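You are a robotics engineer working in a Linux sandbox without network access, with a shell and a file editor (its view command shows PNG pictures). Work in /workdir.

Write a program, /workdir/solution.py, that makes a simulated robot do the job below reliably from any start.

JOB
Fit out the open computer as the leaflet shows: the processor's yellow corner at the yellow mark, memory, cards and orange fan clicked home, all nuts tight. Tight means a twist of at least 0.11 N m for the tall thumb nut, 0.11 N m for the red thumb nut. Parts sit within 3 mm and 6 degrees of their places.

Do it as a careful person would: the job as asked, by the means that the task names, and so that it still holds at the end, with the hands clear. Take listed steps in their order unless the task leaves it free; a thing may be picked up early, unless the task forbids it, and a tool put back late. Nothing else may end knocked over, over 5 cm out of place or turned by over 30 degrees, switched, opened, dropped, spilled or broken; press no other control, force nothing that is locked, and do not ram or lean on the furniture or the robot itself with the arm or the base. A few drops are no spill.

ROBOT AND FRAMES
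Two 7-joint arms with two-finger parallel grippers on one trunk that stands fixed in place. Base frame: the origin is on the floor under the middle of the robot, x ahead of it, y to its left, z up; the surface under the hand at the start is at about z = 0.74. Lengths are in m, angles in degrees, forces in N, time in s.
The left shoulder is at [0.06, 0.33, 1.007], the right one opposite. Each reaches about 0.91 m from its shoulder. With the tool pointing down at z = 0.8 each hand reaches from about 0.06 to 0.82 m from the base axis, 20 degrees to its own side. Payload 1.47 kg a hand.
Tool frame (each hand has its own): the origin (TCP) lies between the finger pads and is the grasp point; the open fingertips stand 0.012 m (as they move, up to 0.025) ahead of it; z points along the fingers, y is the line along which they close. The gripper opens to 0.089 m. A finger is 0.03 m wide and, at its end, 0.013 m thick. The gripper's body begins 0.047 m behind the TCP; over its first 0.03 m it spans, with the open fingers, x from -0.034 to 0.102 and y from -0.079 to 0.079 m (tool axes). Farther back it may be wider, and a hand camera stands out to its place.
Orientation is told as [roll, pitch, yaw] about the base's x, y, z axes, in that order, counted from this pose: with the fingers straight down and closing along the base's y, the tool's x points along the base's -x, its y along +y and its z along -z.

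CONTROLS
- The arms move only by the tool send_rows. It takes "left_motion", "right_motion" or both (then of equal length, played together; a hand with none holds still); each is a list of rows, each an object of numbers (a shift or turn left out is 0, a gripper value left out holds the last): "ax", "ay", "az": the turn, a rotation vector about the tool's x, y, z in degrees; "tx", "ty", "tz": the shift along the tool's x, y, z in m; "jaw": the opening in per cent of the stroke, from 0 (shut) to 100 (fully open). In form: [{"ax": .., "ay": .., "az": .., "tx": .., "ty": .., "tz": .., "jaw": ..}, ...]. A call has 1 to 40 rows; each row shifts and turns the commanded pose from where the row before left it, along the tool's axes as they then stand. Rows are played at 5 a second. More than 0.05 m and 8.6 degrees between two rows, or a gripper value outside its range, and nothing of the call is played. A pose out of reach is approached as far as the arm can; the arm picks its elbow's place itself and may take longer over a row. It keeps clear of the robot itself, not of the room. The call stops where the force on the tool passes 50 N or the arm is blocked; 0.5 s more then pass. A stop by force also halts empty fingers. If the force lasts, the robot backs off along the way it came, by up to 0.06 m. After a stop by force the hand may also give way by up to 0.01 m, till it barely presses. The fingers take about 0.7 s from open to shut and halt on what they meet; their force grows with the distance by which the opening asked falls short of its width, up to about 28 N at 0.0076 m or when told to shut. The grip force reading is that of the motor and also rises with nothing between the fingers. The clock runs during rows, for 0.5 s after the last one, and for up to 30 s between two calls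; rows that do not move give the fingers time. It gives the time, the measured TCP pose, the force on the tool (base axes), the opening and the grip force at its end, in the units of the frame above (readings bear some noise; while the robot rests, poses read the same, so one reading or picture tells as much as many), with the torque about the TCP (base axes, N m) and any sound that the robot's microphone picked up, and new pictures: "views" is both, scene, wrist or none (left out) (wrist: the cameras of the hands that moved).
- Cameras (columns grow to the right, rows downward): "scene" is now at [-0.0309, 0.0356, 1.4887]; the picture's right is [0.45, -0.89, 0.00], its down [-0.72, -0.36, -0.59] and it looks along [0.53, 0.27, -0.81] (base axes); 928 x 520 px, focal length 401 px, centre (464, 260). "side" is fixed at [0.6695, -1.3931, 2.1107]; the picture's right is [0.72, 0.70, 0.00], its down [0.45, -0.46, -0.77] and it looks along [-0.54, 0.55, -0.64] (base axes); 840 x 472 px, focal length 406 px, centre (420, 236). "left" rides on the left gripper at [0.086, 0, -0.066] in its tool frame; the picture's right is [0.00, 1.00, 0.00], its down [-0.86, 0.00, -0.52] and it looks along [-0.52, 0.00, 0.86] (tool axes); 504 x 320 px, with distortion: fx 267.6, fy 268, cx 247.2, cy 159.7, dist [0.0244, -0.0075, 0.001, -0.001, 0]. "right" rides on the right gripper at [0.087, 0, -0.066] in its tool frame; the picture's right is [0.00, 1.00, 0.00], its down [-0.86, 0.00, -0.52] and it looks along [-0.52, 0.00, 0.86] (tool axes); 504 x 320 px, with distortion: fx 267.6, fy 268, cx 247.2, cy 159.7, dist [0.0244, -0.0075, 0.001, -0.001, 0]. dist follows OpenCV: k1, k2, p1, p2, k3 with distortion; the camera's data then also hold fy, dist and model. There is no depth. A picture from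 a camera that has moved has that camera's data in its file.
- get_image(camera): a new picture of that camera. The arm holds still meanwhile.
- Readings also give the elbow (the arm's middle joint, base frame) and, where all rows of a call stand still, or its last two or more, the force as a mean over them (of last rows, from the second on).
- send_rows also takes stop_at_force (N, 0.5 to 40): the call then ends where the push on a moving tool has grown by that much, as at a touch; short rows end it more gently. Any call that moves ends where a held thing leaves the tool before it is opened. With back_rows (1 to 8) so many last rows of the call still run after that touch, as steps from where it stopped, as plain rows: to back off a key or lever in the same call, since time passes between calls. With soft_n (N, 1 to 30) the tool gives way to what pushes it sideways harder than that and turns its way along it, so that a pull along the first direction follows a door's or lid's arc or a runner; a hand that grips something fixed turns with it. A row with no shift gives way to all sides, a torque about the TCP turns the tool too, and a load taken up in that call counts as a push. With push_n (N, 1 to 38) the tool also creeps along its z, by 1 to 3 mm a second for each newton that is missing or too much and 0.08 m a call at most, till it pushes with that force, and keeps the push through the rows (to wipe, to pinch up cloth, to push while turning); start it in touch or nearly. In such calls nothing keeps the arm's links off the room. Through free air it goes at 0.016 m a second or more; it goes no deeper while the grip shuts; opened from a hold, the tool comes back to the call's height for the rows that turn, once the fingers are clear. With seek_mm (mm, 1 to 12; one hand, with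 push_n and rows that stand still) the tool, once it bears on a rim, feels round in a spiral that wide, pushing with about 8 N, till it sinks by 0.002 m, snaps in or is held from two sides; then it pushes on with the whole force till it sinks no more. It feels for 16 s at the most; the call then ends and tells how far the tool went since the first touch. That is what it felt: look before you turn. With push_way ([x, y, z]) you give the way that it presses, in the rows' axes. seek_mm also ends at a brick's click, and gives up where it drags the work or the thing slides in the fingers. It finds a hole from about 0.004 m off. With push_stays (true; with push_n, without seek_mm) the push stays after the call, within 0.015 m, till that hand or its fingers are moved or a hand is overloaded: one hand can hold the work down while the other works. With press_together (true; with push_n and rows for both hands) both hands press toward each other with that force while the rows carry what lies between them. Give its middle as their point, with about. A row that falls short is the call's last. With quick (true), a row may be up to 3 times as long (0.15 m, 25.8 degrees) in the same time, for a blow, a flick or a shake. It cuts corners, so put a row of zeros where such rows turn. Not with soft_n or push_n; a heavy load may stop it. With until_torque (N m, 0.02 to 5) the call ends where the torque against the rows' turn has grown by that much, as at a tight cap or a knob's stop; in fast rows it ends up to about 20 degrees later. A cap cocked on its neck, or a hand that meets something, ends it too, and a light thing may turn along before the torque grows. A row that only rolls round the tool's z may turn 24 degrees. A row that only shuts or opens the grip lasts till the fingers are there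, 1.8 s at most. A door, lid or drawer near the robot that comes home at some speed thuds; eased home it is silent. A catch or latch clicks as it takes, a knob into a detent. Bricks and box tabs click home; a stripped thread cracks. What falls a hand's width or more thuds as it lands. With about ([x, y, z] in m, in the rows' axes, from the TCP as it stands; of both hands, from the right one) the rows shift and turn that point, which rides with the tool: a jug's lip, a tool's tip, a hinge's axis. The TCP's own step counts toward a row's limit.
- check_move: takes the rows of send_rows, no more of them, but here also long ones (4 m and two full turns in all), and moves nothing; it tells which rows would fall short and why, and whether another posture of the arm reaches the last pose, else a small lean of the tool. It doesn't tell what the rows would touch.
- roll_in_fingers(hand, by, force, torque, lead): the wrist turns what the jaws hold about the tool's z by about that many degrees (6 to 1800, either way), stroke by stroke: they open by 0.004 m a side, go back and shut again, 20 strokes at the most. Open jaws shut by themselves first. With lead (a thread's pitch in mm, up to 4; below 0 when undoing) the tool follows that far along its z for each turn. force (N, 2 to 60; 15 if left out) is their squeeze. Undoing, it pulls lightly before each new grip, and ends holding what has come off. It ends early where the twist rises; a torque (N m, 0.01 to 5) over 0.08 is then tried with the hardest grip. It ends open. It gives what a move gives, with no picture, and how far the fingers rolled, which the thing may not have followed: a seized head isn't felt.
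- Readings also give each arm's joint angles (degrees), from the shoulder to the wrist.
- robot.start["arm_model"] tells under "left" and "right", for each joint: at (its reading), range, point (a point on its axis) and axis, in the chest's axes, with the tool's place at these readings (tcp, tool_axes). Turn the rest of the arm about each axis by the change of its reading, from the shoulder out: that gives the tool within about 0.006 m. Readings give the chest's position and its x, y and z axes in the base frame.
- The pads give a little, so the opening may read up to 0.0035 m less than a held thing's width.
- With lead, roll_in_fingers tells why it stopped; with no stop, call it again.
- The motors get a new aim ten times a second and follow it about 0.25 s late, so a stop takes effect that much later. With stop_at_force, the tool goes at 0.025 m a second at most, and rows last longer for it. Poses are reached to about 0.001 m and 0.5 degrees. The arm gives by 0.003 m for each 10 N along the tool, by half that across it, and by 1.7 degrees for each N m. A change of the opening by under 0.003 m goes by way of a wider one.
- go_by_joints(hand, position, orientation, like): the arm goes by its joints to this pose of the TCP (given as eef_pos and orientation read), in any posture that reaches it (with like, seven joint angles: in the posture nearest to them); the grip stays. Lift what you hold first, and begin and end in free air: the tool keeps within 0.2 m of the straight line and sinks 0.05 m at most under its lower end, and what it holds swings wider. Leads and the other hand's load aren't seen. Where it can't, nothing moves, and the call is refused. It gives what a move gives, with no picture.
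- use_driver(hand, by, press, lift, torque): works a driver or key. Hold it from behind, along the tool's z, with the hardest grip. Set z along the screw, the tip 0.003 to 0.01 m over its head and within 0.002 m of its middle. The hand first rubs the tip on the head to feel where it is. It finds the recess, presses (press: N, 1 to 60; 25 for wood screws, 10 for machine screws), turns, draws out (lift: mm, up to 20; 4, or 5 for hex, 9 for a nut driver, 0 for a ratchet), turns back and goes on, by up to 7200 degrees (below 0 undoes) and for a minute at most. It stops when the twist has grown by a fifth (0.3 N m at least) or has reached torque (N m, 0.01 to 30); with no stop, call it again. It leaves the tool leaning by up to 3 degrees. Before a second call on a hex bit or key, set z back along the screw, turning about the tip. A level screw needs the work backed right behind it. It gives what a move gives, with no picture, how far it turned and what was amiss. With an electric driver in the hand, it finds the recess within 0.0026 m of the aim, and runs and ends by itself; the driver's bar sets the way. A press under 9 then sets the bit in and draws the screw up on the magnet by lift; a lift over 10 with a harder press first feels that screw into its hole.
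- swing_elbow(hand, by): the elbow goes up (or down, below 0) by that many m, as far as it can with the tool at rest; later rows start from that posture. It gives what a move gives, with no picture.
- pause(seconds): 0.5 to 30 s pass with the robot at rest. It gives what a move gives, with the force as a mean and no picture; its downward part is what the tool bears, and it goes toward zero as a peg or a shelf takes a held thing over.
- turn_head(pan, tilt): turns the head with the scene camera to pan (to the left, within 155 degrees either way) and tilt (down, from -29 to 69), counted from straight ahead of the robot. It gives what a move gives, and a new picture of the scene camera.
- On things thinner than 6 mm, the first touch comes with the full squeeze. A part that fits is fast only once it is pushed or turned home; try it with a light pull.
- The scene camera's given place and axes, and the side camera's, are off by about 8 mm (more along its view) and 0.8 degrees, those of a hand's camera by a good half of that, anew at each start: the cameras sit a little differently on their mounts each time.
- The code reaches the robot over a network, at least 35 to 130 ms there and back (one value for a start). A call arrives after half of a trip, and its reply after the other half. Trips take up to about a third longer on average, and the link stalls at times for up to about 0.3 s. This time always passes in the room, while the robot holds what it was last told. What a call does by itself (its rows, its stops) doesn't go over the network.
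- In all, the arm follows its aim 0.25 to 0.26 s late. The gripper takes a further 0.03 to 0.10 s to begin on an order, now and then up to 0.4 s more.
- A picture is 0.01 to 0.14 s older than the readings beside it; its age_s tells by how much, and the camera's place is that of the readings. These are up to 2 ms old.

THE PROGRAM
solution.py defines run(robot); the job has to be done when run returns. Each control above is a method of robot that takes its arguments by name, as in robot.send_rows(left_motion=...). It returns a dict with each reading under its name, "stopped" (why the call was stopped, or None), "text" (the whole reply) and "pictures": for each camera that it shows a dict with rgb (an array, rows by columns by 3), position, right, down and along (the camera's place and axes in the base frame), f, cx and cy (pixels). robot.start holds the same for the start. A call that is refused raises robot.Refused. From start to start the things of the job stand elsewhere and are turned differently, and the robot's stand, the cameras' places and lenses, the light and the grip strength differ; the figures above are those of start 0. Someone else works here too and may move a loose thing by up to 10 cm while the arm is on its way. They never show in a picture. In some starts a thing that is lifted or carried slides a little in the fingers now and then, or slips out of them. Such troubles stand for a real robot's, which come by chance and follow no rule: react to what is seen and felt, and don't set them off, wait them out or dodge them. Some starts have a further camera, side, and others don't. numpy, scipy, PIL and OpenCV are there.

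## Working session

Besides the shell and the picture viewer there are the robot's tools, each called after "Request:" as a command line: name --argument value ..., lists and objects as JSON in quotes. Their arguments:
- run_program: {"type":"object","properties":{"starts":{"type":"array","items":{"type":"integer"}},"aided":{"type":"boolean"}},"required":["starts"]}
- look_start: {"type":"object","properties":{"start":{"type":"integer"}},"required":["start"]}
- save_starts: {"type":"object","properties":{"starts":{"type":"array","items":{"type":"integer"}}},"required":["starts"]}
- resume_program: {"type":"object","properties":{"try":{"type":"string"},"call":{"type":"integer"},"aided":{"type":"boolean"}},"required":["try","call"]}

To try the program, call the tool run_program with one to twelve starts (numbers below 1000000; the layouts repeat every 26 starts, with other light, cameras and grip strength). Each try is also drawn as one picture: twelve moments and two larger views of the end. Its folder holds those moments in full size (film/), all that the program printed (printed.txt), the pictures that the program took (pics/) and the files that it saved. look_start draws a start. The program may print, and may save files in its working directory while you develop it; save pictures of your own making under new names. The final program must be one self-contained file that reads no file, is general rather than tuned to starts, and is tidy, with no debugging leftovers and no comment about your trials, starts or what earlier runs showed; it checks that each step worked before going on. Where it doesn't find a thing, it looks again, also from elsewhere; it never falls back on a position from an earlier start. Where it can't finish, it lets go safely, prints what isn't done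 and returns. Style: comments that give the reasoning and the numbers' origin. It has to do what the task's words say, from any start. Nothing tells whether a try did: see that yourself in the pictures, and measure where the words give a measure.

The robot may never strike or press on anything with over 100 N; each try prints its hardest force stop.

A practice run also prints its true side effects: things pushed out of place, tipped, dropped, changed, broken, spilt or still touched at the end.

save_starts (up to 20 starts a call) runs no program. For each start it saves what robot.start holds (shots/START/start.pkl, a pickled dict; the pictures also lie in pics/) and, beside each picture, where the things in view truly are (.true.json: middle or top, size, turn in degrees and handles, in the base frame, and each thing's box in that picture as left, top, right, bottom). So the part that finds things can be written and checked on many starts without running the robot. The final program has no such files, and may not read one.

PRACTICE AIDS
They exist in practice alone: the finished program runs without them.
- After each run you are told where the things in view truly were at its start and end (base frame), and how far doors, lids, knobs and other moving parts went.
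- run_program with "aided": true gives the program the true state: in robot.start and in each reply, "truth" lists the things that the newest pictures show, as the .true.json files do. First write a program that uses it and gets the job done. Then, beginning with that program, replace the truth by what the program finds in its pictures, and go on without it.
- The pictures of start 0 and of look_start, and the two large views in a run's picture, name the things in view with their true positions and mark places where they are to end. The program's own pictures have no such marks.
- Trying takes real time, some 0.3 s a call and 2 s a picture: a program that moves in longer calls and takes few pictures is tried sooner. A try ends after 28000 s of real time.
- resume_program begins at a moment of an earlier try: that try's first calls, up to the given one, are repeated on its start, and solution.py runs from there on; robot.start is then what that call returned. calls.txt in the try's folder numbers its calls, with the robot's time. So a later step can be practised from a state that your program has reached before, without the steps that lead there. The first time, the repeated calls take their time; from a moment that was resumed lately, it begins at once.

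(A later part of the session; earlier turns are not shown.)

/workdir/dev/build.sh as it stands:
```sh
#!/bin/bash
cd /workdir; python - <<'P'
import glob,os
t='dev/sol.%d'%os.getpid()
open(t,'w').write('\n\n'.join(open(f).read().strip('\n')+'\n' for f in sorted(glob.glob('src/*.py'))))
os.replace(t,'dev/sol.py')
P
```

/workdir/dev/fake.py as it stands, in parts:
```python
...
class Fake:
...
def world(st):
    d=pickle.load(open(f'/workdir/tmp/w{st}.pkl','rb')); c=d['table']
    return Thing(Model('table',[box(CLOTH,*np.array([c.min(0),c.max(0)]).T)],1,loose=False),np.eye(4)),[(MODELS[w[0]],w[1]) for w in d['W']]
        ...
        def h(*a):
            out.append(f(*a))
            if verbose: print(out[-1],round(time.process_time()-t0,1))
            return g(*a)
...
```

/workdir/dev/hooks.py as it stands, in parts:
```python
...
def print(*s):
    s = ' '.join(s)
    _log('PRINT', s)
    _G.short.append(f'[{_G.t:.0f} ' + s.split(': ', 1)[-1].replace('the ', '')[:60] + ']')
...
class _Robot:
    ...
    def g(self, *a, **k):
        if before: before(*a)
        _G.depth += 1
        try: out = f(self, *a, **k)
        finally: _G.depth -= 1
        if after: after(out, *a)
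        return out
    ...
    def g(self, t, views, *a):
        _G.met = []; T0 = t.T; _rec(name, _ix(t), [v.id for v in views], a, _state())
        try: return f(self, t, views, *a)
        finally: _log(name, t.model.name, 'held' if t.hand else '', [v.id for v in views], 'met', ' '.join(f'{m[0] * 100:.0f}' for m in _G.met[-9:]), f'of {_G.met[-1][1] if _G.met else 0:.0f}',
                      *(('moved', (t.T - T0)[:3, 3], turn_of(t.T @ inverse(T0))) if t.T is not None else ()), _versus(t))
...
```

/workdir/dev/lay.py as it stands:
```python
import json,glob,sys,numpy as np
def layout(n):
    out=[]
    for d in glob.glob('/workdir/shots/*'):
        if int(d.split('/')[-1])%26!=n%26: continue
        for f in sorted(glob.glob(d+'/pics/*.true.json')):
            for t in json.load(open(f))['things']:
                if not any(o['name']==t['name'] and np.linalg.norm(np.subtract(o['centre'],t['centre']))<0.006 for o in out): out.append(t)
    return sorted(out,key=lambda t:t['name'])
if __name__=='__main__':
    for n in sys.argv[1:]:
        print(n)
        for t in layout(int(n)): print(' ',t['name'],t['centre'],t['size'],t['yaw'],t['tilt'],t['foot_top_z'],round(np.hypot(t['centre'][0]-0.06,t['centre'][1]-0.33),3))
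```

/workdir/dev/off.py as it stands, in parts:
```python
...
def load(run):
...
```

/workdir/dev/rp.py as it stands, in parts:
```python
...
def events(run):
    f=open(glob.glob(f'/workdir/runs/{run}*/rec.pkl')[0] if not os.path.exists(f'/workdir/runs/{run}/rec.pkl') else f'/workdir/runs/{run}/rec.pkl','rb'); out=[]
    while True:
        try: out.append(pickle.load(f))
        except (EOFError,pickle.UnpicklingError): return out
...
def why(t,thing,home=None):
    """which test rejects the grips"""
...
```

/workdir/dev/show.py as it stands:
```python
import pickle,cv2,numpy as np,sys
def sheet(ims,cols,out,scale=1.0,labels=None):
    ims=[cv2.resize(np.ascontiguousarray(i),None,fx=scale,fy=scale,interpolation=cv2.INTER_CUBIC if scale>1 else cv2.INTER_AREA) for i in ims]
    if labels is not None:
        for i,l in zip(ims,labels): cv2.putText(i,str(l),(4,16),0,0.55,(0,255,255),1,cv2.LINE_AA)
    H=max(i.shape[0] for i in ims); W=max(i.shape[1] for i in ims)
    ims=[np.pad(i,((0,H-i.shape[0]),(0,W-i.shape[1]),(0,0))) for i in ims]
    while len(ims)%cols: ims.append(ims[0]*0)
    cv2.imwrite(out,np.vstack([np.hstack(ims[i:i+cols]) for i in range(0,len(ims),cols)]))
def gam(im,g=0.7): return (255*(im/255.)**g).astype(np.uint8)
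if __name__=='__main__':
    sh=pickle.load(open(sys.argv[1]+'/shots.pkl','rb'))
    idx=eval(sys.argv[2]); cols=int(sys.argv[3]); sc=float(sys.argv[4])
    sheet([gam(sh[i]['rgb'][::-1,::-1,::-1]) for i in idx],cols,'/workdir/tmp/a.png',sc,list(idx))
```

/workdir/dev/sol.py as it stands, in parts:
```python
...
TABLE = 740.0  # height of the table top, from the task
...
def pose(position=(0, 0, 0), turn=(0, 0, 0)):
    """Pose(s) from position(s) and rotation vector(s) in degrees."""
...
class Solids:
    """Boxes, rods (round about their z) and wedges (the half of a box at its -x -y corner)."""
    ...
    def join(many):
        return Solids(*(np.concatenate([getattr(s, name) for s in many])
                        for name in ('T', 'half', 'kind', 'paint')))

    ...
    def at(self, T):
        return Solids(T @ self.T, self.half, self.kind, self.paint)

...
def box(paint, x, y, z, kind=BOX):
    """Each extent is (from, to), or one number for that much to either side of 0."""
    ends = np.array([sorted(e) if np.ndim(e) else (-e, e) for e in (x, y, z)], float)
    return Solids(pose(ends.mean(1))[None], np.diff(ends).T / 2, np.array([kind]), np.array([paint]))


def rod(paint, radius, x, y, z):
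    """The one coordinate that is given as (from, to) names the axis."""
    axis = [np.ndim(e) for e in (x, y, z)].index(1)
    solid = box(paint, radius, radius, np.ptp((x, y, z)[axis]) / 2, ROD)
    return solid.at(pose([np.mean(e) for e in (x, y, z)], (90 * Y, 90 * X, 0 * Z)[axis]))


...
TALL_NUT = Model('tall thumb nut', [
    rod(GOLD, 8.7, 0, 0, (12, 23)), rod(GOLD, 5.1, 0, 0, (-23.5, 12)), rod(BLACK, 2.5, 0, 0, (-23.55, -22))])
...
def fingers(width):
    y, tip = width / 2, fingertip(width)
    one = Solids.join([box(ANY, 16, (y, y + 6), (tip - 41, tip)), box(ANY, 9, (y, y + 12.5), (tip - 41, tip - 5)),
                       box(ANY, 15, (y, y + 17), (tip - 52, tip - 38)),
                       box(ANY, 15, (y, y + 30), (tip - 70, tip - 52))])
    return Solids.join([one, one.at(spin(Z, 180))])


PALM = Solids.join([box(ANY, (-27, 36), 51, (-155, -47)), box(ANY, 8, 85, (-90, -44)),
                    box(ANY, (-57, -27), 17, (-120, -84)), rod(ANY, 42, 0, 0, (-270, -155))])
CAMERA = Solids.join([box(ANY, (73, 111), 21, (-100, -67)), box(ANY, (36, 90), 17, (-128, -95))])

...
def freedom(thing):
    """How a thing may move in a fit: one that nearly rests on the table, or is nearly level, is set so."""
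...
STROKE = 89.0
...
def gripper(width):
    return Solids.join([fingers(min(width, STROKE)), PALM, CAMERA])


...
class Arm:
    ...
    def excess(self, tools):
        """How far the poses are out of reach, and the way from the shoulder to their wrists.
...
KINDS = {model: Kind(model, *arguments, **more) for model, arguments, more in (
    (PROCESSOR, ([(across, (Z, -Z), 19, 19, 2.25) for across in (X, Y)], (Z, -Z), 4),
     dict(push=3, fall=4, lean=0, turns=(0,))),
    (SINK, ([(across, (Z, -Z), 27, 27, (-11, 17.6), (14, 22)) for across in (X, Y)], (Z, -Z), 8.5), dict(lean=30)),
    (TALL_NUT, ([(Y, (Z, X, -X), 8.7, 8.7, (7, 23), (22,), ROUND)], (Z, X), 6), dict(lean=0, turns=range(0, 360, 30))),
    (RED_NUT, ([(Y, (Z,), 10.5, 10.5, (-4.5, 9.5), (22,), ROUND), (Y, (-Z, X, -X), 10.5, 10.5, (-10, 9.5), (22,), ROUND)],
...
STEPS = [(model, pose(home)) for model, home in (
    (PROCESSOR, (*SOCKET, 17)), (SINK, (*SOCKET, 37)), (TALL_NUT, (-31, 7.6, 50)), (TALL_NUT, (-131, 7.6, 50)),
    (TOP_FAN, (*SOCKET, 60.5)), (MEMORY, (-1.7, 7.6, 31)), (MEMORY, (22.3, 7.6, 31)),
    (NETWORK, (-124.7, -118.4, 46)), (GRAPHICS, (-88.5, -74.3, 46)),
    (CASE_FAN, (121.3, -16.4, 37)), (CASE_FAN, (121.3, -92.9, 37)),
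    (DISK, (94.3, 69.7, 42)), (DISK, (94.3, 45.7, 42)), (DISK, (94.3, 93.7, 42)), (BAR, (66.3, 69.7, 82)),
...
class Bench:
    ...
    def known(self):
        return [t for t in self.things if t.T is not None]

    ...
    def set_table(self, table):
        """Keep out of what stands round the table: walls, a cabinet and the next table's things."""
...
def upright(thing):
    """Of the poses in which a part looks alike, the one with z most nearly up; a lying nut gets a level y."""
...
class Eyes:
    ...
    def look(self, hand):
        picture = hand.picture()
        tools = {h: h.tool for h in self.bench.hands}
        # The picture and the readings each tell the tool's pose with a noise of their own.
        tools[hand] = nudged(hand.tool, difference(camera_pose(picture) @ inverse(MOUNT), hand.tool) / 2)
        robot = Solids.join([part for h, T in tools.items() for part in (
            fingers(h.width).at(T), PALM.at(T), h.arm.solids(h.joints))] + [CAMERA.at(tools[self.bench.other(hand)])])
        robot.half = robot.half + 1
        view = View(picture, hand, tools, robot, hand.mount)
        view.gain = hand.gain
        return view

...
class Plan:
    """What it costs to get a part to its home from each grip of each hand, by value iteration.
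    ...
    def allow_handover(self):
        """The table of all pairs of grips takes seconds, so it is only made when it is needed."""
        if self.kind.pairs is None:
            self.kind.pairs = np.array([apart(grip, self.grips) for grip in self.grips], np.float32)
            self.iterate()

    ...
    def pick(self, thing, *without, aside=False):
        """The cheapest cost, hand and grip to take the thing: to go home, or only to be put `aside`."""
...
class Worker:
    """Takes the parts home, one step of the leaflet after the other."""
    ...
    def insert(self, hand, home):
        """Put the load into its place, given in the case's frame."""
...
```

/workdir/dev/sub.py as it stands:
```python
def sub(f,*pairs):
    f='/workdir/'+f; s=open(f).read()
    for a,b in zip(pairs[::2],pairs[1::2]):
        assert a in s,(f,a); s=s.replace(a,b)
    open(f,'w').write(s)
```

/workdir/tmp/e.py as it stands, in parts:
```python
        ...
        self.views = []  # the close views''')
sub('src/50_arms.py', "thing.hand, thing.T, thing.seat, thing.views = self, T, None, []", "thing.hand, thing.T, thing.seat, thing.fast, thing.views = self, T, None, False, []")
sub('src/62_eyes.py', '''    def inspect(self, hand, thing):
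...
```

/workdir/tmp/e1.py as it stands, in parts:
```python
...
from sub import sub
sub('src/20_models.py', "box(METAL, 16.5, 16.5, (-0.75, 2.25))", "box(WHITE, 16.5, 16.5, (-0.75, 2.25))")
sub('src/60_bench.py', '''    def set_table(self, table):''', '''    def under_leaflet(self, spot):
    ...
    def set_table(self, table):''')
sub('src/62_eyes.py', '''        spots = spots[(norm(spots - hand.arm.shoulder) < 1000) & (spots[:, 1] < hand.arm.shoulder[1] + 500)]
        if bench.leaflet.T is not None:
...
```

```bash
cd /workdir; cat dev/fake.py
```

```text
"""kinematic dry run of the worker on saved worlds (no vision)"""
import sys; sys.path.insert(0,'/workdir/dev')
from off import *
import traceback
START=pickle.load(open('/workdir/shots/0/start.pkl','rb')); START['arm_model']=pickle.load(open('/workdir/dev/arm0.pkl','rb'))
class Fake:
    class Refused(Exception): pass
    start=START
    def __init__(s): s.t=0; s.grip=0; s.cmd={}; s.q={}; s.w={}; s.gos=0; s.floor=None
    def reply(s,h,text=''):
        T=s.cmd[h]
        return {h+'_eef_pos':T[:3,3]/1000,h+'_orientation':Rotation.from_matrix((T@DOWN)[:3,:3]).as_euler('xyz',degrees=True),h+'_width':s.w.get(h,89)/1000,h+'_joint angles':s.q[h],'stopped':None,'text':text}
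    def go_by_joints(s,hand,position,orientation,like):
        s.t+=np.abs(np.array(like)-s.hands[hand].joints).max()/55+1; s.gos+=1
        s.cmd[hand]=tool_pose(np.array(position)*1e3,orientation); s.q[hand]=np.array(like); return s.reply(hand)
    def send_rows(s,left_motion=None,right_motion=None,**kw):
        h='left' if left_motion else 'right'; H=s.hands[h]; T=s.cmd.get(h,H.tool); s.q.setdefault(h,H.joints); rows=left_motion or right_motion
        assert len(rows)<=40
        stop=None
        for r in rows:
            t=np.array([r.get(k,0) for k in('tx','ty','tz')])*1e3; a=np.array([r.get(k,0) for k in('ax','ay','az')])
            assert norm(t)<50 and norm(a)<8.6,(t,a)
            T=T@pose(t,a); s.t+=max(0.2,norm(t)/25*('stop_at_force' in kw))
            if 'stop_at_force' in kw and s.floor is not None and (low:=fingers(H.width).at(T).corners()[...,2].min()-s.floor)<0: T=shifted(T,-low*Z); stop='touch'; break
            if 'jaw' in r: s.w[h]=r['jaw']*.89 or s.grip; s.t+=0.5
        s.t+=0.7; s.cmd[h]=T; q,st=H.arm.postures(T[None]); k=np.abs(q[0]-s.q[h])[:,:6].sum(1).argmin()
        if H.arm.excess(T)[0]>4 or (np.abs(q[0,k]-s.q[h]).max()>100 and 'push_n' not in kw): print('   !! rows',h,s.q[h].round(),q[0,k].round(),H.arm.excess(T)[0].round())
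        s.q[h]=q[0,k]; return s.reply(h,'snap' if kw.get('push_n',0)>10 else '')|{'stopped':stop}
    def roll_in_fingers(s,hand,**kw): s.t+=56; return s.reply(hand,'rose to the torque')
def world(st):
    d=pickle.load(open(f'/workdir/tmp/w{st}.pkl','rb')); c=d['table']
    return Thing(Model('table',[box(CLOTH,*np.array([c.min(0),c.max(0)]).T)],1,loose=False),np.eye(4)),[(MODELS[w[0]],w[1]) for w in d['W']]
def dry(st,only=None,verbose=False):
    r=Fake(); w=Worker(r); b=w.bench; r.hands={h.name:h for h in b.hands}; e=w.eyes; out=[]
    def survey():
        table,W=world(st); b.set_table(table)
        for m,T in W:
            t=next((t for t in b.things if t.model is m and t.T is None),None)
            if t and T is not None: t.T=T; freedom(t); t.T=upright(t); t.sure=True
    def look(h): r.t+=1.5
    def inspect(t):
        if t.T is None: raise Mishap('missing')
        e.look_round([t.T[:3,3]],230); t.sure=True
    def seated(t,v,home): t.T=min(b.case.T@home@KINDS[t.model].turns,key=lambda T:stray(t,T)); return 1
    def nut(t,v,home): t.T=b.case.T@home; t.seat=home
    e.locate_seated=seated; e.locate_nut=nut
    e.survey=survey; e.look=look; e.locate=lambda *a:None; e.inspect=inspect
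    def wrap(name,f):
        g=getattr(w,name)
        def h(*a):
            out.append(f(*a))
            if verbose: print(out[-1],round(time.process_time()-t0,1))
            return g(*a)
        setattr(w,name,h)
    tilt=lambda T:f'{angle(T[:3,2],-Z):.0f}'.replace('0','',1) if angle(T[:3,2],-Z)<0.5 else f'{angle(T[:3,2],-Z):.0f}'
    def tk(h,t,g): r.grip=g['width']; r.floor=max(TABLE,lowest(t.model,t.T)) if g['thin'] and not t.hand else None; return ('>' if t.hand else ' '+t.model.name.split()[0][:4]+':')+h.name[0].upper()+tilt(b.place(t)@g['T'])
    wrap('take',tk); wrap('put_down',lambda h,p:(setattr(r,'floor',None) or 'v')+tilt(p@inverse(h.load.T))); wrap('insert',lambda h,p:(setattr(r,'floor',None) or 'i')+tilt(b.case.T@p@inverse(h.load.T)))
    sol.MISHAPS=3; sol.print=lambda s:out.append('['+s.split(': ')[-1][:40]+']') if 'in place' not in s and s.split(': ')[-1][:40] not in ''.join(out) else None
    t0=time.process_time()
    fp=w.fit_part
    def fit_part(m,home):
        n=len(out)
        try: return fp(m,home)
        except Mishap as e:
            out[n+7:]=[f' FAIL({m.name}) ']
            for h in b.hands:
                if h.load: h.let_go()
            t=next(t for t in b.things if t.model is m and t.seat is None); t.seat=home; b.carry_seated(); return t
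    w.fit_part=fit_part
    try:
        survey()
        for k in only or range(len(STEPS)): w.do(k)
    except Mishap as m: out.append(f'FAIL {m}')
    except Exception: out.append(' EXC '+' | '.join(traceback.format_exc().strip().split('\n')[-4:]))
    print(st,f'cpu {time.process_time()-t0:.0f} t {r.t:.0f} go {r.gos}',''.join(out)[:700],flush=True)
    return w
if __name__=='__main__':
    for st in sys.argv[1:]: dry(int(st))
```

```bash
cd /workdir && python - <<'E'
import sys; sys.path.insert(0,'/workdir/dev')
from sub import sub
sub('src/20_models.py', '''PALM = Solids.join([box(ANY, (-27, 36), 51, (-155, -47)), box(ANY, 8, 85, (-90, -44)),
                    box(ANY, (-57, -27), 17, (-120, -84)), rod(ANY, 42, 0, 0, (-270, -155))])
''','''def palm(width):
    """The gripper's body and the wrist's end; the knuckles swing out as the fingers open."""
    return Solids.join([box(ANY, 8, np.interp(width, (0, 20, 60, 89), (60, 68, 81, 85)), (-90, -44)),
                        box(ANY, (-27, 36), 51, (-155, -47)), box(ANY, (-57, -27), 17, (-120, -84)),
                        rod(ANY, 42, 0, 0, (-270, -155))])


''')
sub('src/50_arms.py', "fingers(min(width, STROKE)), PALM, CAMERA", "fingers(min(width, STROKE)), palm(width), CAMERA")
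sub('src/62_eyes.py', "PALM.at(T)", "palm(h.width).at(T)")
E
grep -n PALM dev/*.py | grep -v sol.py | cut -c1-150; dev/build.sh; (python dev/fake.py 0 1 2 4 5 7 > tmp/o1.txt &  python dev/fake.py 10 12 15 17 18 21 > tmp/o2.txt; wait); cat tmp/o1.txt tmp/o2.txt
```

```text
dev/off.py:21:            g+=[fingers(w[k]).at(tools[k]),PALM.at(tools[k])]+([CAMERA.at(tools[k])] if k!=h else [])
0 cpu 2 t 119 go 11  proc:L18v60 proc:Li EXC   File "/workdir/dev/sol.py", line 1429, in look_at |     toward = view.camera[:3, 3] - spot |              ^^^^^^^^^^^ | AttributeError: 'NoneType' object has no attribute 'camera'
1 cpu 1 t 64 go 4  proc:L15i EXC   File "/workdir/dev/sol.py", line 1429, in look_at |     toward = view.camera[:3, 3] - spot |              ^^^^^^^^^^^ | AttributeError: 'NoneType' object has no attribute 'camera'
2 cpu 2 t 113 go 9  proc:R6v proc:Li EXC   File "/workdir/dev/sol.py", line 1429, in look_at |     toward = view.camera[:3, 3] - spot |              ^^^^^^^^^^^ | AttributeError: 'NoneType' object has no attribute 'camera'
4 cpu 2 t 112 go 9  proc:R12v30 proc:Li EXC   File "/workdir/dev/sol.py", line 1429, in look_at |     toward = view.camera[:3, 3] - spot |              ^^^^^^^^^^^ | AttributeError: 'NoneType' object has no attribute 'camera'
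5 cpu 5 t 113 go 8  proc:R9v15 proc:Li EXC   File "/workdir/dev/sol.py", line 1429, in look_at |     toward = view.camera[:3, 3] - spot |              ^^^^^^^^^^^ | AttributeError: 'NoneType' object has no attribute 'camera'
7 cpu 3 t 118 go 9  proc:L45v45 proc:Li EXC   File "/workdir/dev/sol.py", line 1429, in look_at |     toward = view.camera[:3, 3] - spot |              ^^^^^^^^^^^ | AttributeError: 'NoneType' object has no attribute 'camera'
10 cpu 2 t 118 go 8  proc:R13v proc:Li EXC   File "/workdir/dev/sol.py", line 1429, in look_at |     toward = view.camera[:3, 3] - spot |              ^^^^^^^^^^^ | AttributeError: 'NoneType' object has no attribute 'camera'
12 cpu 2 t 111 go 8  proc:Rv proc:Li EXC   File "/workdir/dev/sol.py", line 1429, in look_at |     toward = view.camera[:3, 3] - spot |              ^^^^^^^^^^^ | AttributeError: 'NoneType' object has no attribute 'camera'
15 cpu 1 t 62 go 4  proc:L9i EXC   File "/workdir/dev/sol.py", line 1429, in look_at |     toward = view.camera[:3, 3] - spot |              ^^^^^^^^^^^ | AttributeError: 'NoneType' object has no attribute 'camera'
17 cpu 2 t 121 go 14  proc:R15v proc:Li EXC   File "/workdir/dev/sol.py", line 1429, in look_at |     toward = view.camera[:3, 3] - spot |              ^^^^^^^^^^^ | AttributeError: 'NoneType' object has no attribute 'camera'
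18 cpu 3 t 112 go 8  proc:R10v15 proc:Li EXC   File "/workdir/dev/sol.py", line 1429, in look_at |     toward = view.camera[:3, 3] - spot |              ^^^^^^^^^^^ | AttributeError: 'NoneType' object has no attribute 'camera'
21 cpu 6 t 159 go 16  proc:L26v15 proc:R>L90i EXC   File "/workdir/dev/sol.py", line 1429, in look_at |     toward = view.camera[:3, 3] - spot |              ^^^^^^^^^^^ | AttributeError: 'NoneType' object has no attribute 'camera'
```

```bash
cd /workdir && sed -i 's/PALM.at(tools\[k\])/palm(w[k]).at(tools[k])/' dev/off.py && cat > dev/world.py <<'E'
"""save the surveyed world of recorded tries as tmp/w<layout>.pkl"""
import sys; sys.path.insert(0,'/workdir/dev')
from rp import *
for run in sys.argv[1:]:
    ev=events(run); st=int(run.split('start')[1]); S=[e[-1] for e in ev if e[0]=='surveyed']
    if not S: print(st,'no survey'); continue
    S=S[0]; later=[e[-1] for e in ev if e[0]!='view' and e[-1]['t']>=S['t']]; W=[]
    for i,(n,T,h,seat,sure,last) in enumerate(S['things']):
        if n=='table': continue
        for L in later:
            x=L['things'][i]
            if x[2] or x[3] is not None: break
            if x[1] is not None and (T is None or x[4]):
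                T=x[1]
                if x[4]: break
        W.append((n,T))
    c=np.array([[S['x'][0],S['y'][0],TABLE-25],[S['x'][1],S['y'][1],TABLE]])
    pickle.dump(dict(table=c,W=W),open(f'/workdir/tmp/w{st%26}.pkl','wb')); print(st,st%26,'lost',[n for n,T in W if T is None])
E
python - <<'E'
import sys; sys.path.insert(0,'/workdir/dev')
from sub import sub
sub('dev/fake.py', "    e.locate_seated=seated;", "    e.inspect_seated=lambda t,home:setattr(t,'sure',True); e.locate_seated=seated;")
E
mkdir -p tmp/oldw; cp tmp/w*.pkl tmp/oldw/; python dev/world.py $(cd runs; ls -d 019* 020* | grep -v 314)
```

```text
295 9 lost []
297 11 lost []
299 13 lost []
312 0 lost []
313 1 lost []
316 4 lost []
317 5 lost []
318 6 lost []
319 7 lost []
322 10 lost []
324 12 lost []
325 13 lost []
327 15 lost []
328 16 lost []
```

```bash
cd /workdir && python - <<'E'
import sys; sys.path.insert(0,'/workdir/dev')
from fake import *
for st,p,a in ((4,(692,337,740),-0.7),(12,(743,385,740),0.2)):
    d=pickle.load(open(f'tmp/w{st}.pkl','rb')); d['W']=[(n,pose(p,a*Z) if n=='leaflet' else T) for n,T in d['W']]; pickle.dump(d,open(f'tmp/w{st}.pkl','wb'))
E
(python dev/fake.py 0 1 2 4 5 6 7 9 > tmp/o1.txt &  python dev/fake.py 10 11 12 13 15 16 17 18 21 > tmp/o2.txt; wait); cat tmp/o1.txt tmp/o2.txt
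```

```text
Still running in the background as job /tmp/bash_jobs.1000/5b068746d857 (pid 7974).
```

```bash
cd /workdir && sleep 200; cat tmp/o1.txt tmp/o2.txt
```

```text
0 cpu 58 t 1871 go 82  proc:L18v60 proc:Li heat:Li tall:Li[the tall thumb nut is not on its stud]iv tall:Li FAIL(tall thumb nut)  tall:Liiv tall:Li FAIL(tall thumb nut)  oran:Li memo:Li memo:Li netw:L3>R62i45 grap:Li case:Li case:Li disk:Li disk:Li disk:Li clam:Li red:Li[the red thumb nut is not on its stud]iv red:Li FAIL(red thumb nut)  red:L15v15 red:Liiv red:L FAIL(red thumb nut)  powe:Li
1 cpu 83 t 1919 go 86  proc:L14i heat:Li tall:Li[the tall thumb nut is not on its stud]iv tall:Li FAIL(tall thumb nut)  tall:Liiv tall:Li FAIL(tall thumb nut)  oran:Li memo:Li memo:Li netw:L24>R48i30 grap:L>R45i30 case:Li case:Li disk:Li disk:Li disk:Li clam:Li red:L15v15 red:Li[the red thumb nut is not on its stud]iv FAIL(red thumb nut)  red:L30v30 red:Liiv red:L FAIL(red thumb nut)  powe:Li
2 cpu 57 t 1818 go 82  proc:R6v proc:Li heat:Li tall:L15v15 tall:Li[the tall thumb nut is not on its stud]iv FAIL(tall thumb nut)  tall:R45v45 tall:Liiv tall:L FAIL(tall thumb nut)  oran:Li memo:Li memo:Li netw:Li grap:Li case:Li case:Li disk:Li disk:Li disk:L45i45 clam:Li red:R26>L78i[the red thumb nut is not on its stud]iv red:L FAIL(red thumb nut) [there is no way to grip the red thumb nu] FAIL(red thumb nut)  powe:Li
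4 cpu 72 t 1885 go 87  proc:R9v30 proc:Li heat:Li tall:Li[the tall thumb nut is not on its stud]iv tall:Li FAIL(tall thumb nut)  tall:Liiv tall:Li FAIL(tall thumb nut)  oran:Li memo:Li memo:Li netw:Li grap:L>R46i15 case:Li case:Li disk:Li disk:Li disk:Li clam:Li red:R18v15 red:Li[the red thumb nut is not on its stud]iv FAIL(red thumb nut)  red:Liiv red:Li FAIL(red thumb nut)  powe:Li
5 cpu 72 t 1435 go 66  proc:R15v proc:Li heat:Li tall:Li[the tall thumb nut is not on its stud]iv tall:Li FAIL(tall thumb nut)  tall:Liiv tall:Li FAIL(tall thumb nut)  oran:Li memo:Li memo:Li netw:L4>R77>L45i grap:Li case:Li case:Li disk:Li disk:Li disk:Li clam:Li red:L3i[the red thumb nut is not on its stud]iv red:Li FAIL(red thumb nut) [there is no free way for the arm] FAIL(red thumb nut)  FAIL(red thumb nut)  FAIL(red thumb nut)  FAIL(red thumb nut) FAIL a red thumb nut could not be tightened
6 cpu 77 t 1801 go 73 [there is no way to grip the processor] FAIL(processor)  heat:Li tall:Li[the tall thumb nut is not on its stud]iv tall:Li FAIL(tall thumb nut)  tall:L15v15 tall:Liiv tall:L FAIL(tall thumb nut)  oran:Li memo:Li memo:Li netw:Li grap:Li case:Li case:Li disk:Li disk:Li disk:Li clam:Li red:Ri[the red thumb nut is not on its stud]iv red:Li FAIL(red thumb nut)  red:L15v15 red:Liiv red:L FAIL(red thumb nut)  powe:Li
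7 cpu 55 t 1717 go 72  proc:L45v45 proc:Li heat:Li tall:Li[the tall thumb nut is not on its stud]iv tall:Li FAIL(tall thumb nut) [there is no way to grip the tall thumb n] FAIL(tall thumb nut)  oran:Li memo:Li memo:Li netw:Li grap:Li case:Li case:Li disk:Li disk:Li disk:Li clam:Li red:R15v15 red:Li[the red thumb nut is not on its stud]iv FAIL(red thumb nut)  red:Liiv red:Li FAIL(red thumb nut)  powe:Li
9 cpu 59 t 1866 go 77  proc:Li heat:Li tall:Li[the tall thumb nut is not on its stud]iv tall:Li FAIL(tall thumb nut)  tall:L30v30 tall:Liiv tall:L FAIL(tall thumb nut)  oran:Li memo:Li memo:Li netw:Li grap:Li case:Li case:Li disk:Li disk:Li disk:L15i15 clam:Li red:L30v30 red:Li[the red thumb nut is not on its stud]iv FAIL(red thumb nut)  red:L30v30 red:Liiv red:L FAIL(red thumb nut)  powe:Li
10 cpu 63 t 1772 go 81  proc:R2v15 proc:Li heat:L15i15 tall:Li[the tall thumb nut is not on its stud]iv tall:Li FAIL(tall thumb nut)  tall:Liiv tall:Li FAIL(tall thumb nut)  oran:Li memo:Li memo:Li netw:L5>R45i30 grap:L47[there is no free way for the arm] grap:L47 grap:L47 FAIL(graphics card)  case:Li case:Li disk:Li disk:Li disk:Li clam:Li red:Li[the red thumb nut is not on its stud]iv red:Li FAIL(red thumb nut)  red:Liiv red:Li FAIL(red thumb nut)  powe:Li
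11 cpu 54 t 1817 go 79  proc:L30v30 proc:Li heat:Li tall:Li[the tall thumb nut is not on its stud]iv tall:Li FAIL(tall thumb nut)  tall:L15v15 tall:Liiv tall:L FAIL(tall thumb nut)  oran:Li memo:Li memo:Li netw:Li grap:Li case:Li case:Li disk:Li disk:Li disk:Li clam:Li red:Li[the red thumb nut is not on its stud]iv red:Li FAIL(red thumb nut)  red:Liiv red:Li FAIL(red thumb nut)  powe:Li
12 cpu 47 t 1772 go 84  proc:Rv proc:Li heat:L30i30 tall:Li[the tall thumb nut is not on its stud]iv tall:Li FAIL(tall thumb nut)  tall:Liiv tall:Li FAIL(tall thumb nut)  oran:Li memo:Li memo:Li netw:Li grap:Li case:Li case:Li disk:Li disk:Li disk:L15i15 clam:Li red:Li[the red thumb nut is not on its stud]iv red:Li FAIL(red thumb nut)  red:Liiv red:Li FAIL(red thumb nut)  powe:Li
13 cpu 61 t 1836 go 72  proc:Rv proc:Li heat:Li tall:Li[the tall thumb nut is not on its stud]iv tall:Li FAIL(tall thumb nut)  tall:Liiv tall:Li FAIL(tall thumb nut)  oran:Li memo:Li memo:Li netw:L15i15 grap:Li case:Li case:Li disk:Li disk:Li disk:Li clam:Li red:Li[the red thumb nut is not on its stud]iv red:Li FAIL(red thumb nut)  red:L15v15 red:Liiv red:L FAIL(red thumb nut)  powe:Li
15 cpu 78 t 1806 go 79  proc:Li heat:Li tall:Li[the tall thumb nut is not on its stud]iv tall:Li FAIL(tall thumb nut)  tall:L15v15 tall:Liiv tall:L FAIL(tall thumb nut)  oran:Li memo:Li memo:Li netw:Li grap:L>R45i30 case:Li case:Li disk:Li disk:Li disk:Li clam:Li red:Li[the red thumb nut is not on its stud]iv red:Li FAIL(red thumb nut)  red:Liiv red:Li FAIL(red thumb nut)  powe:Li
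16 cpu 77 t 1866 go 76  proc:Li heat:Li tall:Li[the tall thumb nut is not on its stud]iv tall:Li FAIL(tall thumb nut)  tall:Liiv tall:Li FAIL(tall thumb nut)  oran:Li memo:Li memo:Li netw:L5>R46i30 grap:Li case:Li case:Li disk:Li disk:Li disk:Li clam:Li red:L15v15 red:Li[the red thumb nut is not on its stud]iv FAIL(red thumb nut)  red:L15v15 red:Liiv red:L FAIL(red thumb nut)  powe:Li
17 cpu 76 t 1815 go 89  proc:R15v proc:Li heat:Li tall:Li[the tall thumb nut is not on its stud]iv tall:Li FAIL(tall thumb nut)  tall:Liiv tall:Li FAIL(tall thumb nut)  oran:Li memo:Li memo:Li netw:L6>R46i45 grap:L15>R45i30 case:Li case:Li disk:Li disk:Li disk:L30i30 clam:Li red:R51>L76i[the red thumb nut is not on its stud]iv red:L FAIL(red thumb nut) [there is no way to grip the red thumb nu] FAIL(red thumb nut)  powe:Li
18 cpu 67 t 1947 go 86  proc:R10v15 proc:Li heat:Li tall:Li[the tall thumb nut is not on its stud]iv tall:Li FAIL(tall thumb nut)  tall:L30v30 tall:Liiv tall:L FAIL(tall thumb nut)  oran:Li memo:Li memo:Li netw:L18>R73>L90i15 grap:L7>R45i15 case:Li case:Li disk:Li disk:Li disk:Li clam:Li red:Li[the red thumb nut is not on its stud]iv red:Li FAIL(red thumb nut)  red:Liiv red:Li FAIL(red thumb nut)  powe:Li
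21 cpu 76 t 1788 go 82  proc:L26v15 proc:R>L90i heat:Li tall:Li[the tall thumb nut is not on its stud]iv tall:Li FAIL(tall thumb nut)  tall:R15v15 tall:Liiv tall:L FAIL(tall thumb nut)  oran:Li memo:Li memo:Li[there is no way to grip the network card] FAIL(network card)  grap:Li case:Li case:Li disk:Li disk:Li disk:Li clam:Li red:R15v15 red:Li[the red thumb nut is not on its stud]iv FAIL(red thumb nut) [there is no way to grip the red thumb nu] FAIL(red thumb nut)  powe:Li
```

```bash
cd /workdir && python - <<'E'
import sys; sys.path.insert(0,'/workdir/dev')
from sub import sub
sub('dev/fake.py', "    e.survey=survey;", "    w.start_nut=lambda *a:None; e.survey=survey;")
E
cat > dev/gap.py <<'E'
"""gap.py LAYOUT MODEL: why the parts of a model cannot be gripped in a saved world"""
import sys; sys.path.insert(0,'/workdir/dev')
from rp import *
def load(st):
    r=Fake(); w=Worker(r); b=w.bench; r.hands={h.name:h for h in b.hands}
    table,W=world(st); b.set_table(table)
    for m,T in W:
        t=next((t for t in b.things if t.model is m and t.T is None),None)
        if t and T is not None: t.T=T; freedom(t); t.T=upright(t); t.sure=True
    w.b=b; return w
if __name__=='__main__':
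    for a in sys.argv[1:]:
        st,name=a.split(':'); w=load(int(st)); print('==',st,'table',w.b.x,w.b.y)
        for t in w.b.known:
            if t.model.name.startswith(name):
                p=Plan(w.b,t.model,dict(STEPS)[t.model]); p.allow_handover(); c=p.pick(t)[0]
                print('up',t.T[2,:3].round(2),'cost',round(c,1))
                if c>30: why(w,t)
E
python dev/gap.py 6:proc 7:tall 2:red 17:red 21:red 21:net 2>&1 | cut -c1-150
```

```text
== 6 table [298. 874.] [-154.  750.]
up [0.81 0.43 0.41] cost inf
processor at [597.65 527.12 764.39] grips 72 finite onward [72 72] finite inserts [3 0] min [0.44  inf]
  tilt 26 excess [-251.  188.] gap -21.9 disk drive onward [19.3 20.3] w 38.0
  tilt 26 excess [-251.  188.] gap -21.9 disk drive onward [51.  58.3] w 38.0
  tilt 31 excess [-276.  203.] gap -22.3 graphics card onward [19.6 20.6] w 38.0
  tilt 31 excess [-276.  203.] gap -22.3 graphics card onward [22.3 23.3] w 38.0
  tilt 41 excess [-284.  229.] gap -32.4 graphics card onward [15.8 16.8] w 38.0
  tilt 41 excess [-284.  229.] gap -32.4 graphics card onward [15.8 16.8] w 38.0
  tilt 53 excess [-276.  263.] gap -36.6 graphics card onward [13.3 14.3] w 38.0
  tilt 53 excess [-276.  263.] gap -36.7 network card onward [13.3 14.3] w 38.0
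== 7 table [346. 922.] [-154.  750.]
up [-0.  0.  1.] cost 0.1
up [0. 0. 1.] cost inf
tall thumb nut at [896.15  82.78 763.55] grips 324 finite onward [170 170] finite inserts [12  0] min [ 0. inf]
  tilt 45 excess [49. 47.] gap 8.0 case onward [ 9.6 10.6] w 17.4
  tilt 60 excess [38. 34.] gap 8.0 case onward [11. 12.] w 17.4
  tilt 45 excess [49. 47.] gap -0.5 red thumb nut onward [ 9.6 10.6] w 17.4
  tilt 30 excess [71. 83.] gap 8.0 case onward [8.3 9.3] w 17.4
  tilt 60 excess [42. 45.] gap 1.0 room3 onward [11.1 12.1] w 17.4
  tilt 45 excess [55. 59.] gap -0.4 room3 onward [ 9.4 10.4] w 17.4
  tilt 30 excess [79. 96.] gap -0.7 room3 onward [8. 9.] w 17.4
  tilt 45 excess [55. 59.] gap -4.0 room3 onward [ 9.4 10.4] w 17.4
== 2 table [394. 986.] [-106.  814.]
up [ 0.33 -0.   -0.94] cost 34.5
red thumb nut at [771.09  -9.54 764.66] grips 432 finite onward [216 216] finite inserts [12  0] min [0.06  inf]
  tilt 17 excess [ 17. -15.] gap 7.8 peg board onward [41.4 41.7] w 21.0
  tilt 17 excess [ 17. -15.] gap 7.8 peg board onward [41.4 41.7] w 21.0
  tilt 19 excess [-15.  11.] gap 6.4 peg board onward [40.6 41.6] w 21.0
  tilt 19 excess [-15.  11.] gap 6.4 peg board onward [40.6 41.6] w 21.0
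  tilt 19 excess [-15.  11.] gap 4.0 peg board onward [40.6 41.6] w 21.0
  tilt 19 excess [-15.  11.] gap 4.0 peg board onward [40.6 41.6] w 21.0
  tilt 19 excess [-15.  11.] gap 3.6 peg board onward [40.6 41.6] w 21.0
  tilt 19 excess [-15.  11.] gap 3.6 peg board onward [40.6 41.6] w 21.0
up [ 0.95 -0.   -0.32] cost inf
red thumb nut at [871.53 130.71 751.73] grips 432 finite onward [216 216] finite inserts [12  0] min [0.06  inf]
  tilt 41 excess [-29.  70.] gap -4.5 tall thumb nut onward [40.3 33.4] w 21.0
  tilt 26 excess [  6. 105.] gap -5.6 leaflet onward [39.6 32.8] w 21.0
  tilt 41 excess [-15.  84.] gap -5.5 leaflet onward [inf inf] w 21.0
  tilt 47 excess [ 6. 63.] gap -4.7 room0 onward [inf inf] w 21.0
  tilt 36 excess [53. 85.] gap -2.0 table onward [inf inf] w 21.0
  tilt 26 excess [  6. 105.] gap -9.7 case onward [39.6 32.8] w 21.0
  tilt 26 excess [ 21. 120.] gap -8.3 leaflet onward [inf inf] w 21.0
  tilt 30 excess [112. 124.] gap 0.6 room0 onward [inf inf] w 21.0
== 17 table [394. 986.] [-106.  814.]
up [ 0.4   0.   -0.92] cost 37.8
red thumb nut at [752.65  98.34 765.2 ] grips 432 finite onward [216 216] finite inserts [12  0] min [0.06  inf]
  tilt 13 excess [-18.  38.] gap 8.0 case onward [41.4 41.7] w 21.0
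  tilt 13 excess [-18.  38.] gap 1.8 case onward [41.4 41.7] w 21.0
  tilt 20 excess [-40.   7.] gap 8.0 case onward [41.4 41.7] w 21.0
  tilt 20 excess [-40.   7.] gap 6.3 case onward [41.4 41.7] w 21.0
  tilt 7 excess [ 13. 117.] gap -0.1 case onward [40.3 33.4] w 21.0
  tilt 7 excess [ 13. 117.] gap -0.1 case onward [40.3 33.4] w 21.0
  tilt 8 excess [16. 66.] gap 3.4 case onward [41.4 41.7] w 21.0
  tilt 8 excess [16. 66.] gap 3.4 case onward [41.4 41.7] w 21.0
up [ 0.17  0.   -0.98] cost inf
red thumb nut at [873.35 -30.82 748.46] grips 432 finite onward [216 216] finite inserts [12  0] min [0.06  inf]
  tilt 46 excess [46. -3.] gap -0.5 room0 onward [39.6 32.8] w 21.0
  tilt 31 excess [64. 30.] gap 0.4 room0 onward [40.3 33.4] w 21.0
  tilt 31 excess [64. 30.] gap 0.4 room0 onward [40.3 33.4] w 21.0
  tilt 51 excess [14. 16.] gap -0.3 room0 onward [39.6 32.8] w 21.0
  tilt 54 excess [14. 78.] gap 0.7 room0 onward [39.6 32.8] w 21.0
  tilt 26 excess [117.  45.] gap 1.6 table onward [40.3 33.4] w 21.0
  tilt 36 excess [37. 46.] gap 0.1 room0 onward [40.3 33.4] w 21.0
  tilt 36 excess [37. 46.] gap 0.1 room0 onward [40.3 33.4] w 21.0
== 21 table [298. 882.] [-162.  758.]
up [0. 0. 1.] cost 10.0
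up [ 1.   -0.   -0.04] cost inf
red thumb nut at [715.56   8.87 749.34] grips 432 finite onward [216 216] finite inserts [12  0] min [ 0. inf]
  tilt 13 excess [-39. -29.] gap 0.1 peg board onward [inf inf] w 21.0
  tilt 13 excess [-39. -29.] gap 0.1 peg board onward [inf inf] w 21.0
  tilt 28 excess [-89. -76.] gap 2.1 peg board onward [inf inf] w 21.0
  tilt 28 excess [-89. -76.] gap 2.1 peg board onward [inf inf] w 21.0
  tilt 2 excess [21. 29.] gap -1.8 peg board onward [inf inf] w 21.0
  tilt 2 excess [21. 29.] gap -1.8 peg board onward [inf inf] w 21.0
  tilt 43 excess [-121. -108.] gap 2.7 room0 onward [inf inf] w 21.0
  tilt 32 excess [-82.  44.] gap -4.2 table onward [inf inf] w 21.0
== 21 table [298. 882.] [-162.  758.]
up [-0.16  0.99  0.06] cost inf
network card at [560.22 663.33 745.91] grips 402 finite onward [384 384] finite inserts [106  60] min [0.16 0.57]
  tilt 15 excess [-144.  400.] gap -3.3 graphics card onward [19.6 18.9] w 73.0
  tilt 15 excess [-146.  395.] gap -5.3 graphics card onward [19.4 18.8] w 73.0
  tilt 7 excess [-110.  389.] gap -6.7 disk drive onward [27.5 26.6] w 60.0
  tilt 7 excess [-110.  389.] gap -6.7 disk drive onward [27.5 26.6] w 60.0
  tilt 15 excess [-148.  389.] gap -7.4 graphics card onward [19.6 18.9] w 73.0
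  tilt 10 excess [-159.  358.] gap -8.1 graphics card onward [17.7 17.1] w 73.0
  tilt 21 excess [-43. 442.] gap -7.0 rack onward [38.1 40.6] w 60.0
  tilt 21 excess [-43. 442.] gap -7.0 rack onward [38.1 40.6] w 60.0
```

```bash
cd /workdir && cat > tmp/t13.py <<'E'
import sys; sys.path.insert(0,'/workdir/dev')
from gap import *
w=load(7); b=w.b; print(b.left.arm.shoulder,b.right.arm.shoulder)
t=[t for t in b.known if t.model is TALL_NUT and t.T[0,3]>800][0]; g=KINDS[TALL_NUT].grips; T=t.T@g['T']
ex=b.left.arm.excess(T)[0]
for k in np.argsort(ex)[:6]: print(ex[k].round(),T[k][:3,3],T[k][:3,2].round(2)*100)
for x in b.known[1:]: print(x.model.name,x.T[:3,3],end='; ')
E
python tmp/t13.py; python dev/lay.py 7 2>/dev/null | head -30 | cut -c1-200; ls shots | tr '\n' ' '
```

```text
[  60.87  330.02 1006.6 ] [  61.13 -329.98 1006.6 ]
-24.0 [875.64  93.01 783.77] [ 78. -39. -50.]
-24.0 [875.64  93.01 783.77] [ 78. -39. -50.]
-21.0 [874.16  81.44 781.94] [ 96.   6. -26.]
-21.0 [874.16  81.44 781.94] [ 96.   6. -26.]
-20.0 [873.28  81.39 783.77] [ 86.   5. -50.]
-20.0 [873.28  81.39 783.77] [ 86.   5. -50.]
case [516.81 259.5  740.  ]; leaflet [733.86 346.55 740.  ]; rack [561.99 543.57 740.  ]; peg board [714.95 -20.18 740.  ]; power supply [ 492.97 -152.08  781.  ]; graphics card [554.99 551.35 784.11]; disk drive [687.44 546.97 787.92]; disk drive [603.31 545.23 787.59]; disk drive [645.53 546.74 787.13]; heat sink [564.05   2.58 757.5 ]; case fan [412.84  16.6  769.6 ]; case fan [400.7  -58.25 769.6 ]; orange fan [ 592.42 -105.85  749.5 ]; network card [512.86 555.43 783.71]; memory stick [477.   540.61 768.  ]; memory stick [434.97 539.63 767.89]; clamp bar [388.59 594.42 745.05]; processor [805.77 -97.41 742.25]; tall thumb nut [701.16 154.12 763.55]; tall thumb nut [896.15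  82.78 763.55]; red thumb nut [824.14  74.94 750.05]; red thumb nut [769.35 -22.53 750.05]; 7
  case fan [0.413, 0.017, 0.77] [0.025, 0.06, 0.06] 44.0 0 [0.74, 0.8] 0.472
  case fan [0.401, -0.058, 0.77] [0.025, 0.06, 0.06] -96.0 0 [0.74, 0.8] 0.517
  clamp bar [0.389, 0.594, 0.745] [0.12, 0.018, 0.01] -89.0 0 [0.74, 0.75] 0.422
  disk drive [0.603, 0.544, 0.787] [0.1, 0.01, 0.07] -88.0 0 [0.752, 0.822] 0.584
  disk drive [0.645, 0.546, 0.787] [0.1, 0.01, 0.07] -88.0 0 [0.752, 0.822] 0.624
  disk drive [0.687, 0.547, 0.787] [0.1, 0.01, 0.07] -88.0 0 [0.752, 0.822] 0.663
  graphics card [0.554, 0.55, 0.784] [0.146, 0.017, 0.064] -88.0 0 [0.752, 0.816] 0.541
  heat sink [0.564, 0.003, 0.757] [0.12, 0.054, 0.035] -6.0 0 [0.74, 0.775] 0.601
  memory stick [0.435, 0.539, 0.768] [0.006, 0.133, 0.033] 2.0 0 [0.752, 0.785] 0.429
  memory stick [0.477, 0.54, 0.768] [0.006, 0.133, 0.033] 2.0 0 [0.752, 0.785] 0.467
  open computer case [0.516, 0.259, 0.787] [0.331, 0.27, 0.094] -86.0 0 [0.74, 0.834] 0.461
  orange fan [0.592, -0.105, 0.749] [0.06, 0.06, 0.019] -75.0 0 [0.74, 0.759] 0.687
  power supply [0.493, -0.151, 0.781] [0.15, 0.04, 0.082] 70.0 0 [0.74, 0.821] 0.647
  processor [0.806, -0.097, 0.742] [0.038, 0.038, 0.005] 139.0 0 [0.74, 0.744] 0.86
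  tall thumb nut [0.701, 0.154, 0.763] [0.018, 0.018, 0.047] -23.0 0 [0.74, 0.787] 0.665
  tall thumb nut [0.896, 0.082, 0.763] [0.018, 0.018, 0.047] -168.0 0 [0.74, 0.787] 0.872
0 1 10 1002 11 113 115 12 13 139 14 141 15 16 165 167 17 18 19 191 193 2 20 21 217 219 22 23 24 243 245 25 26 260002 269 27 271 28 3 35 37 4 5 52 54 6 61 63 7 8 87 89 9 
```

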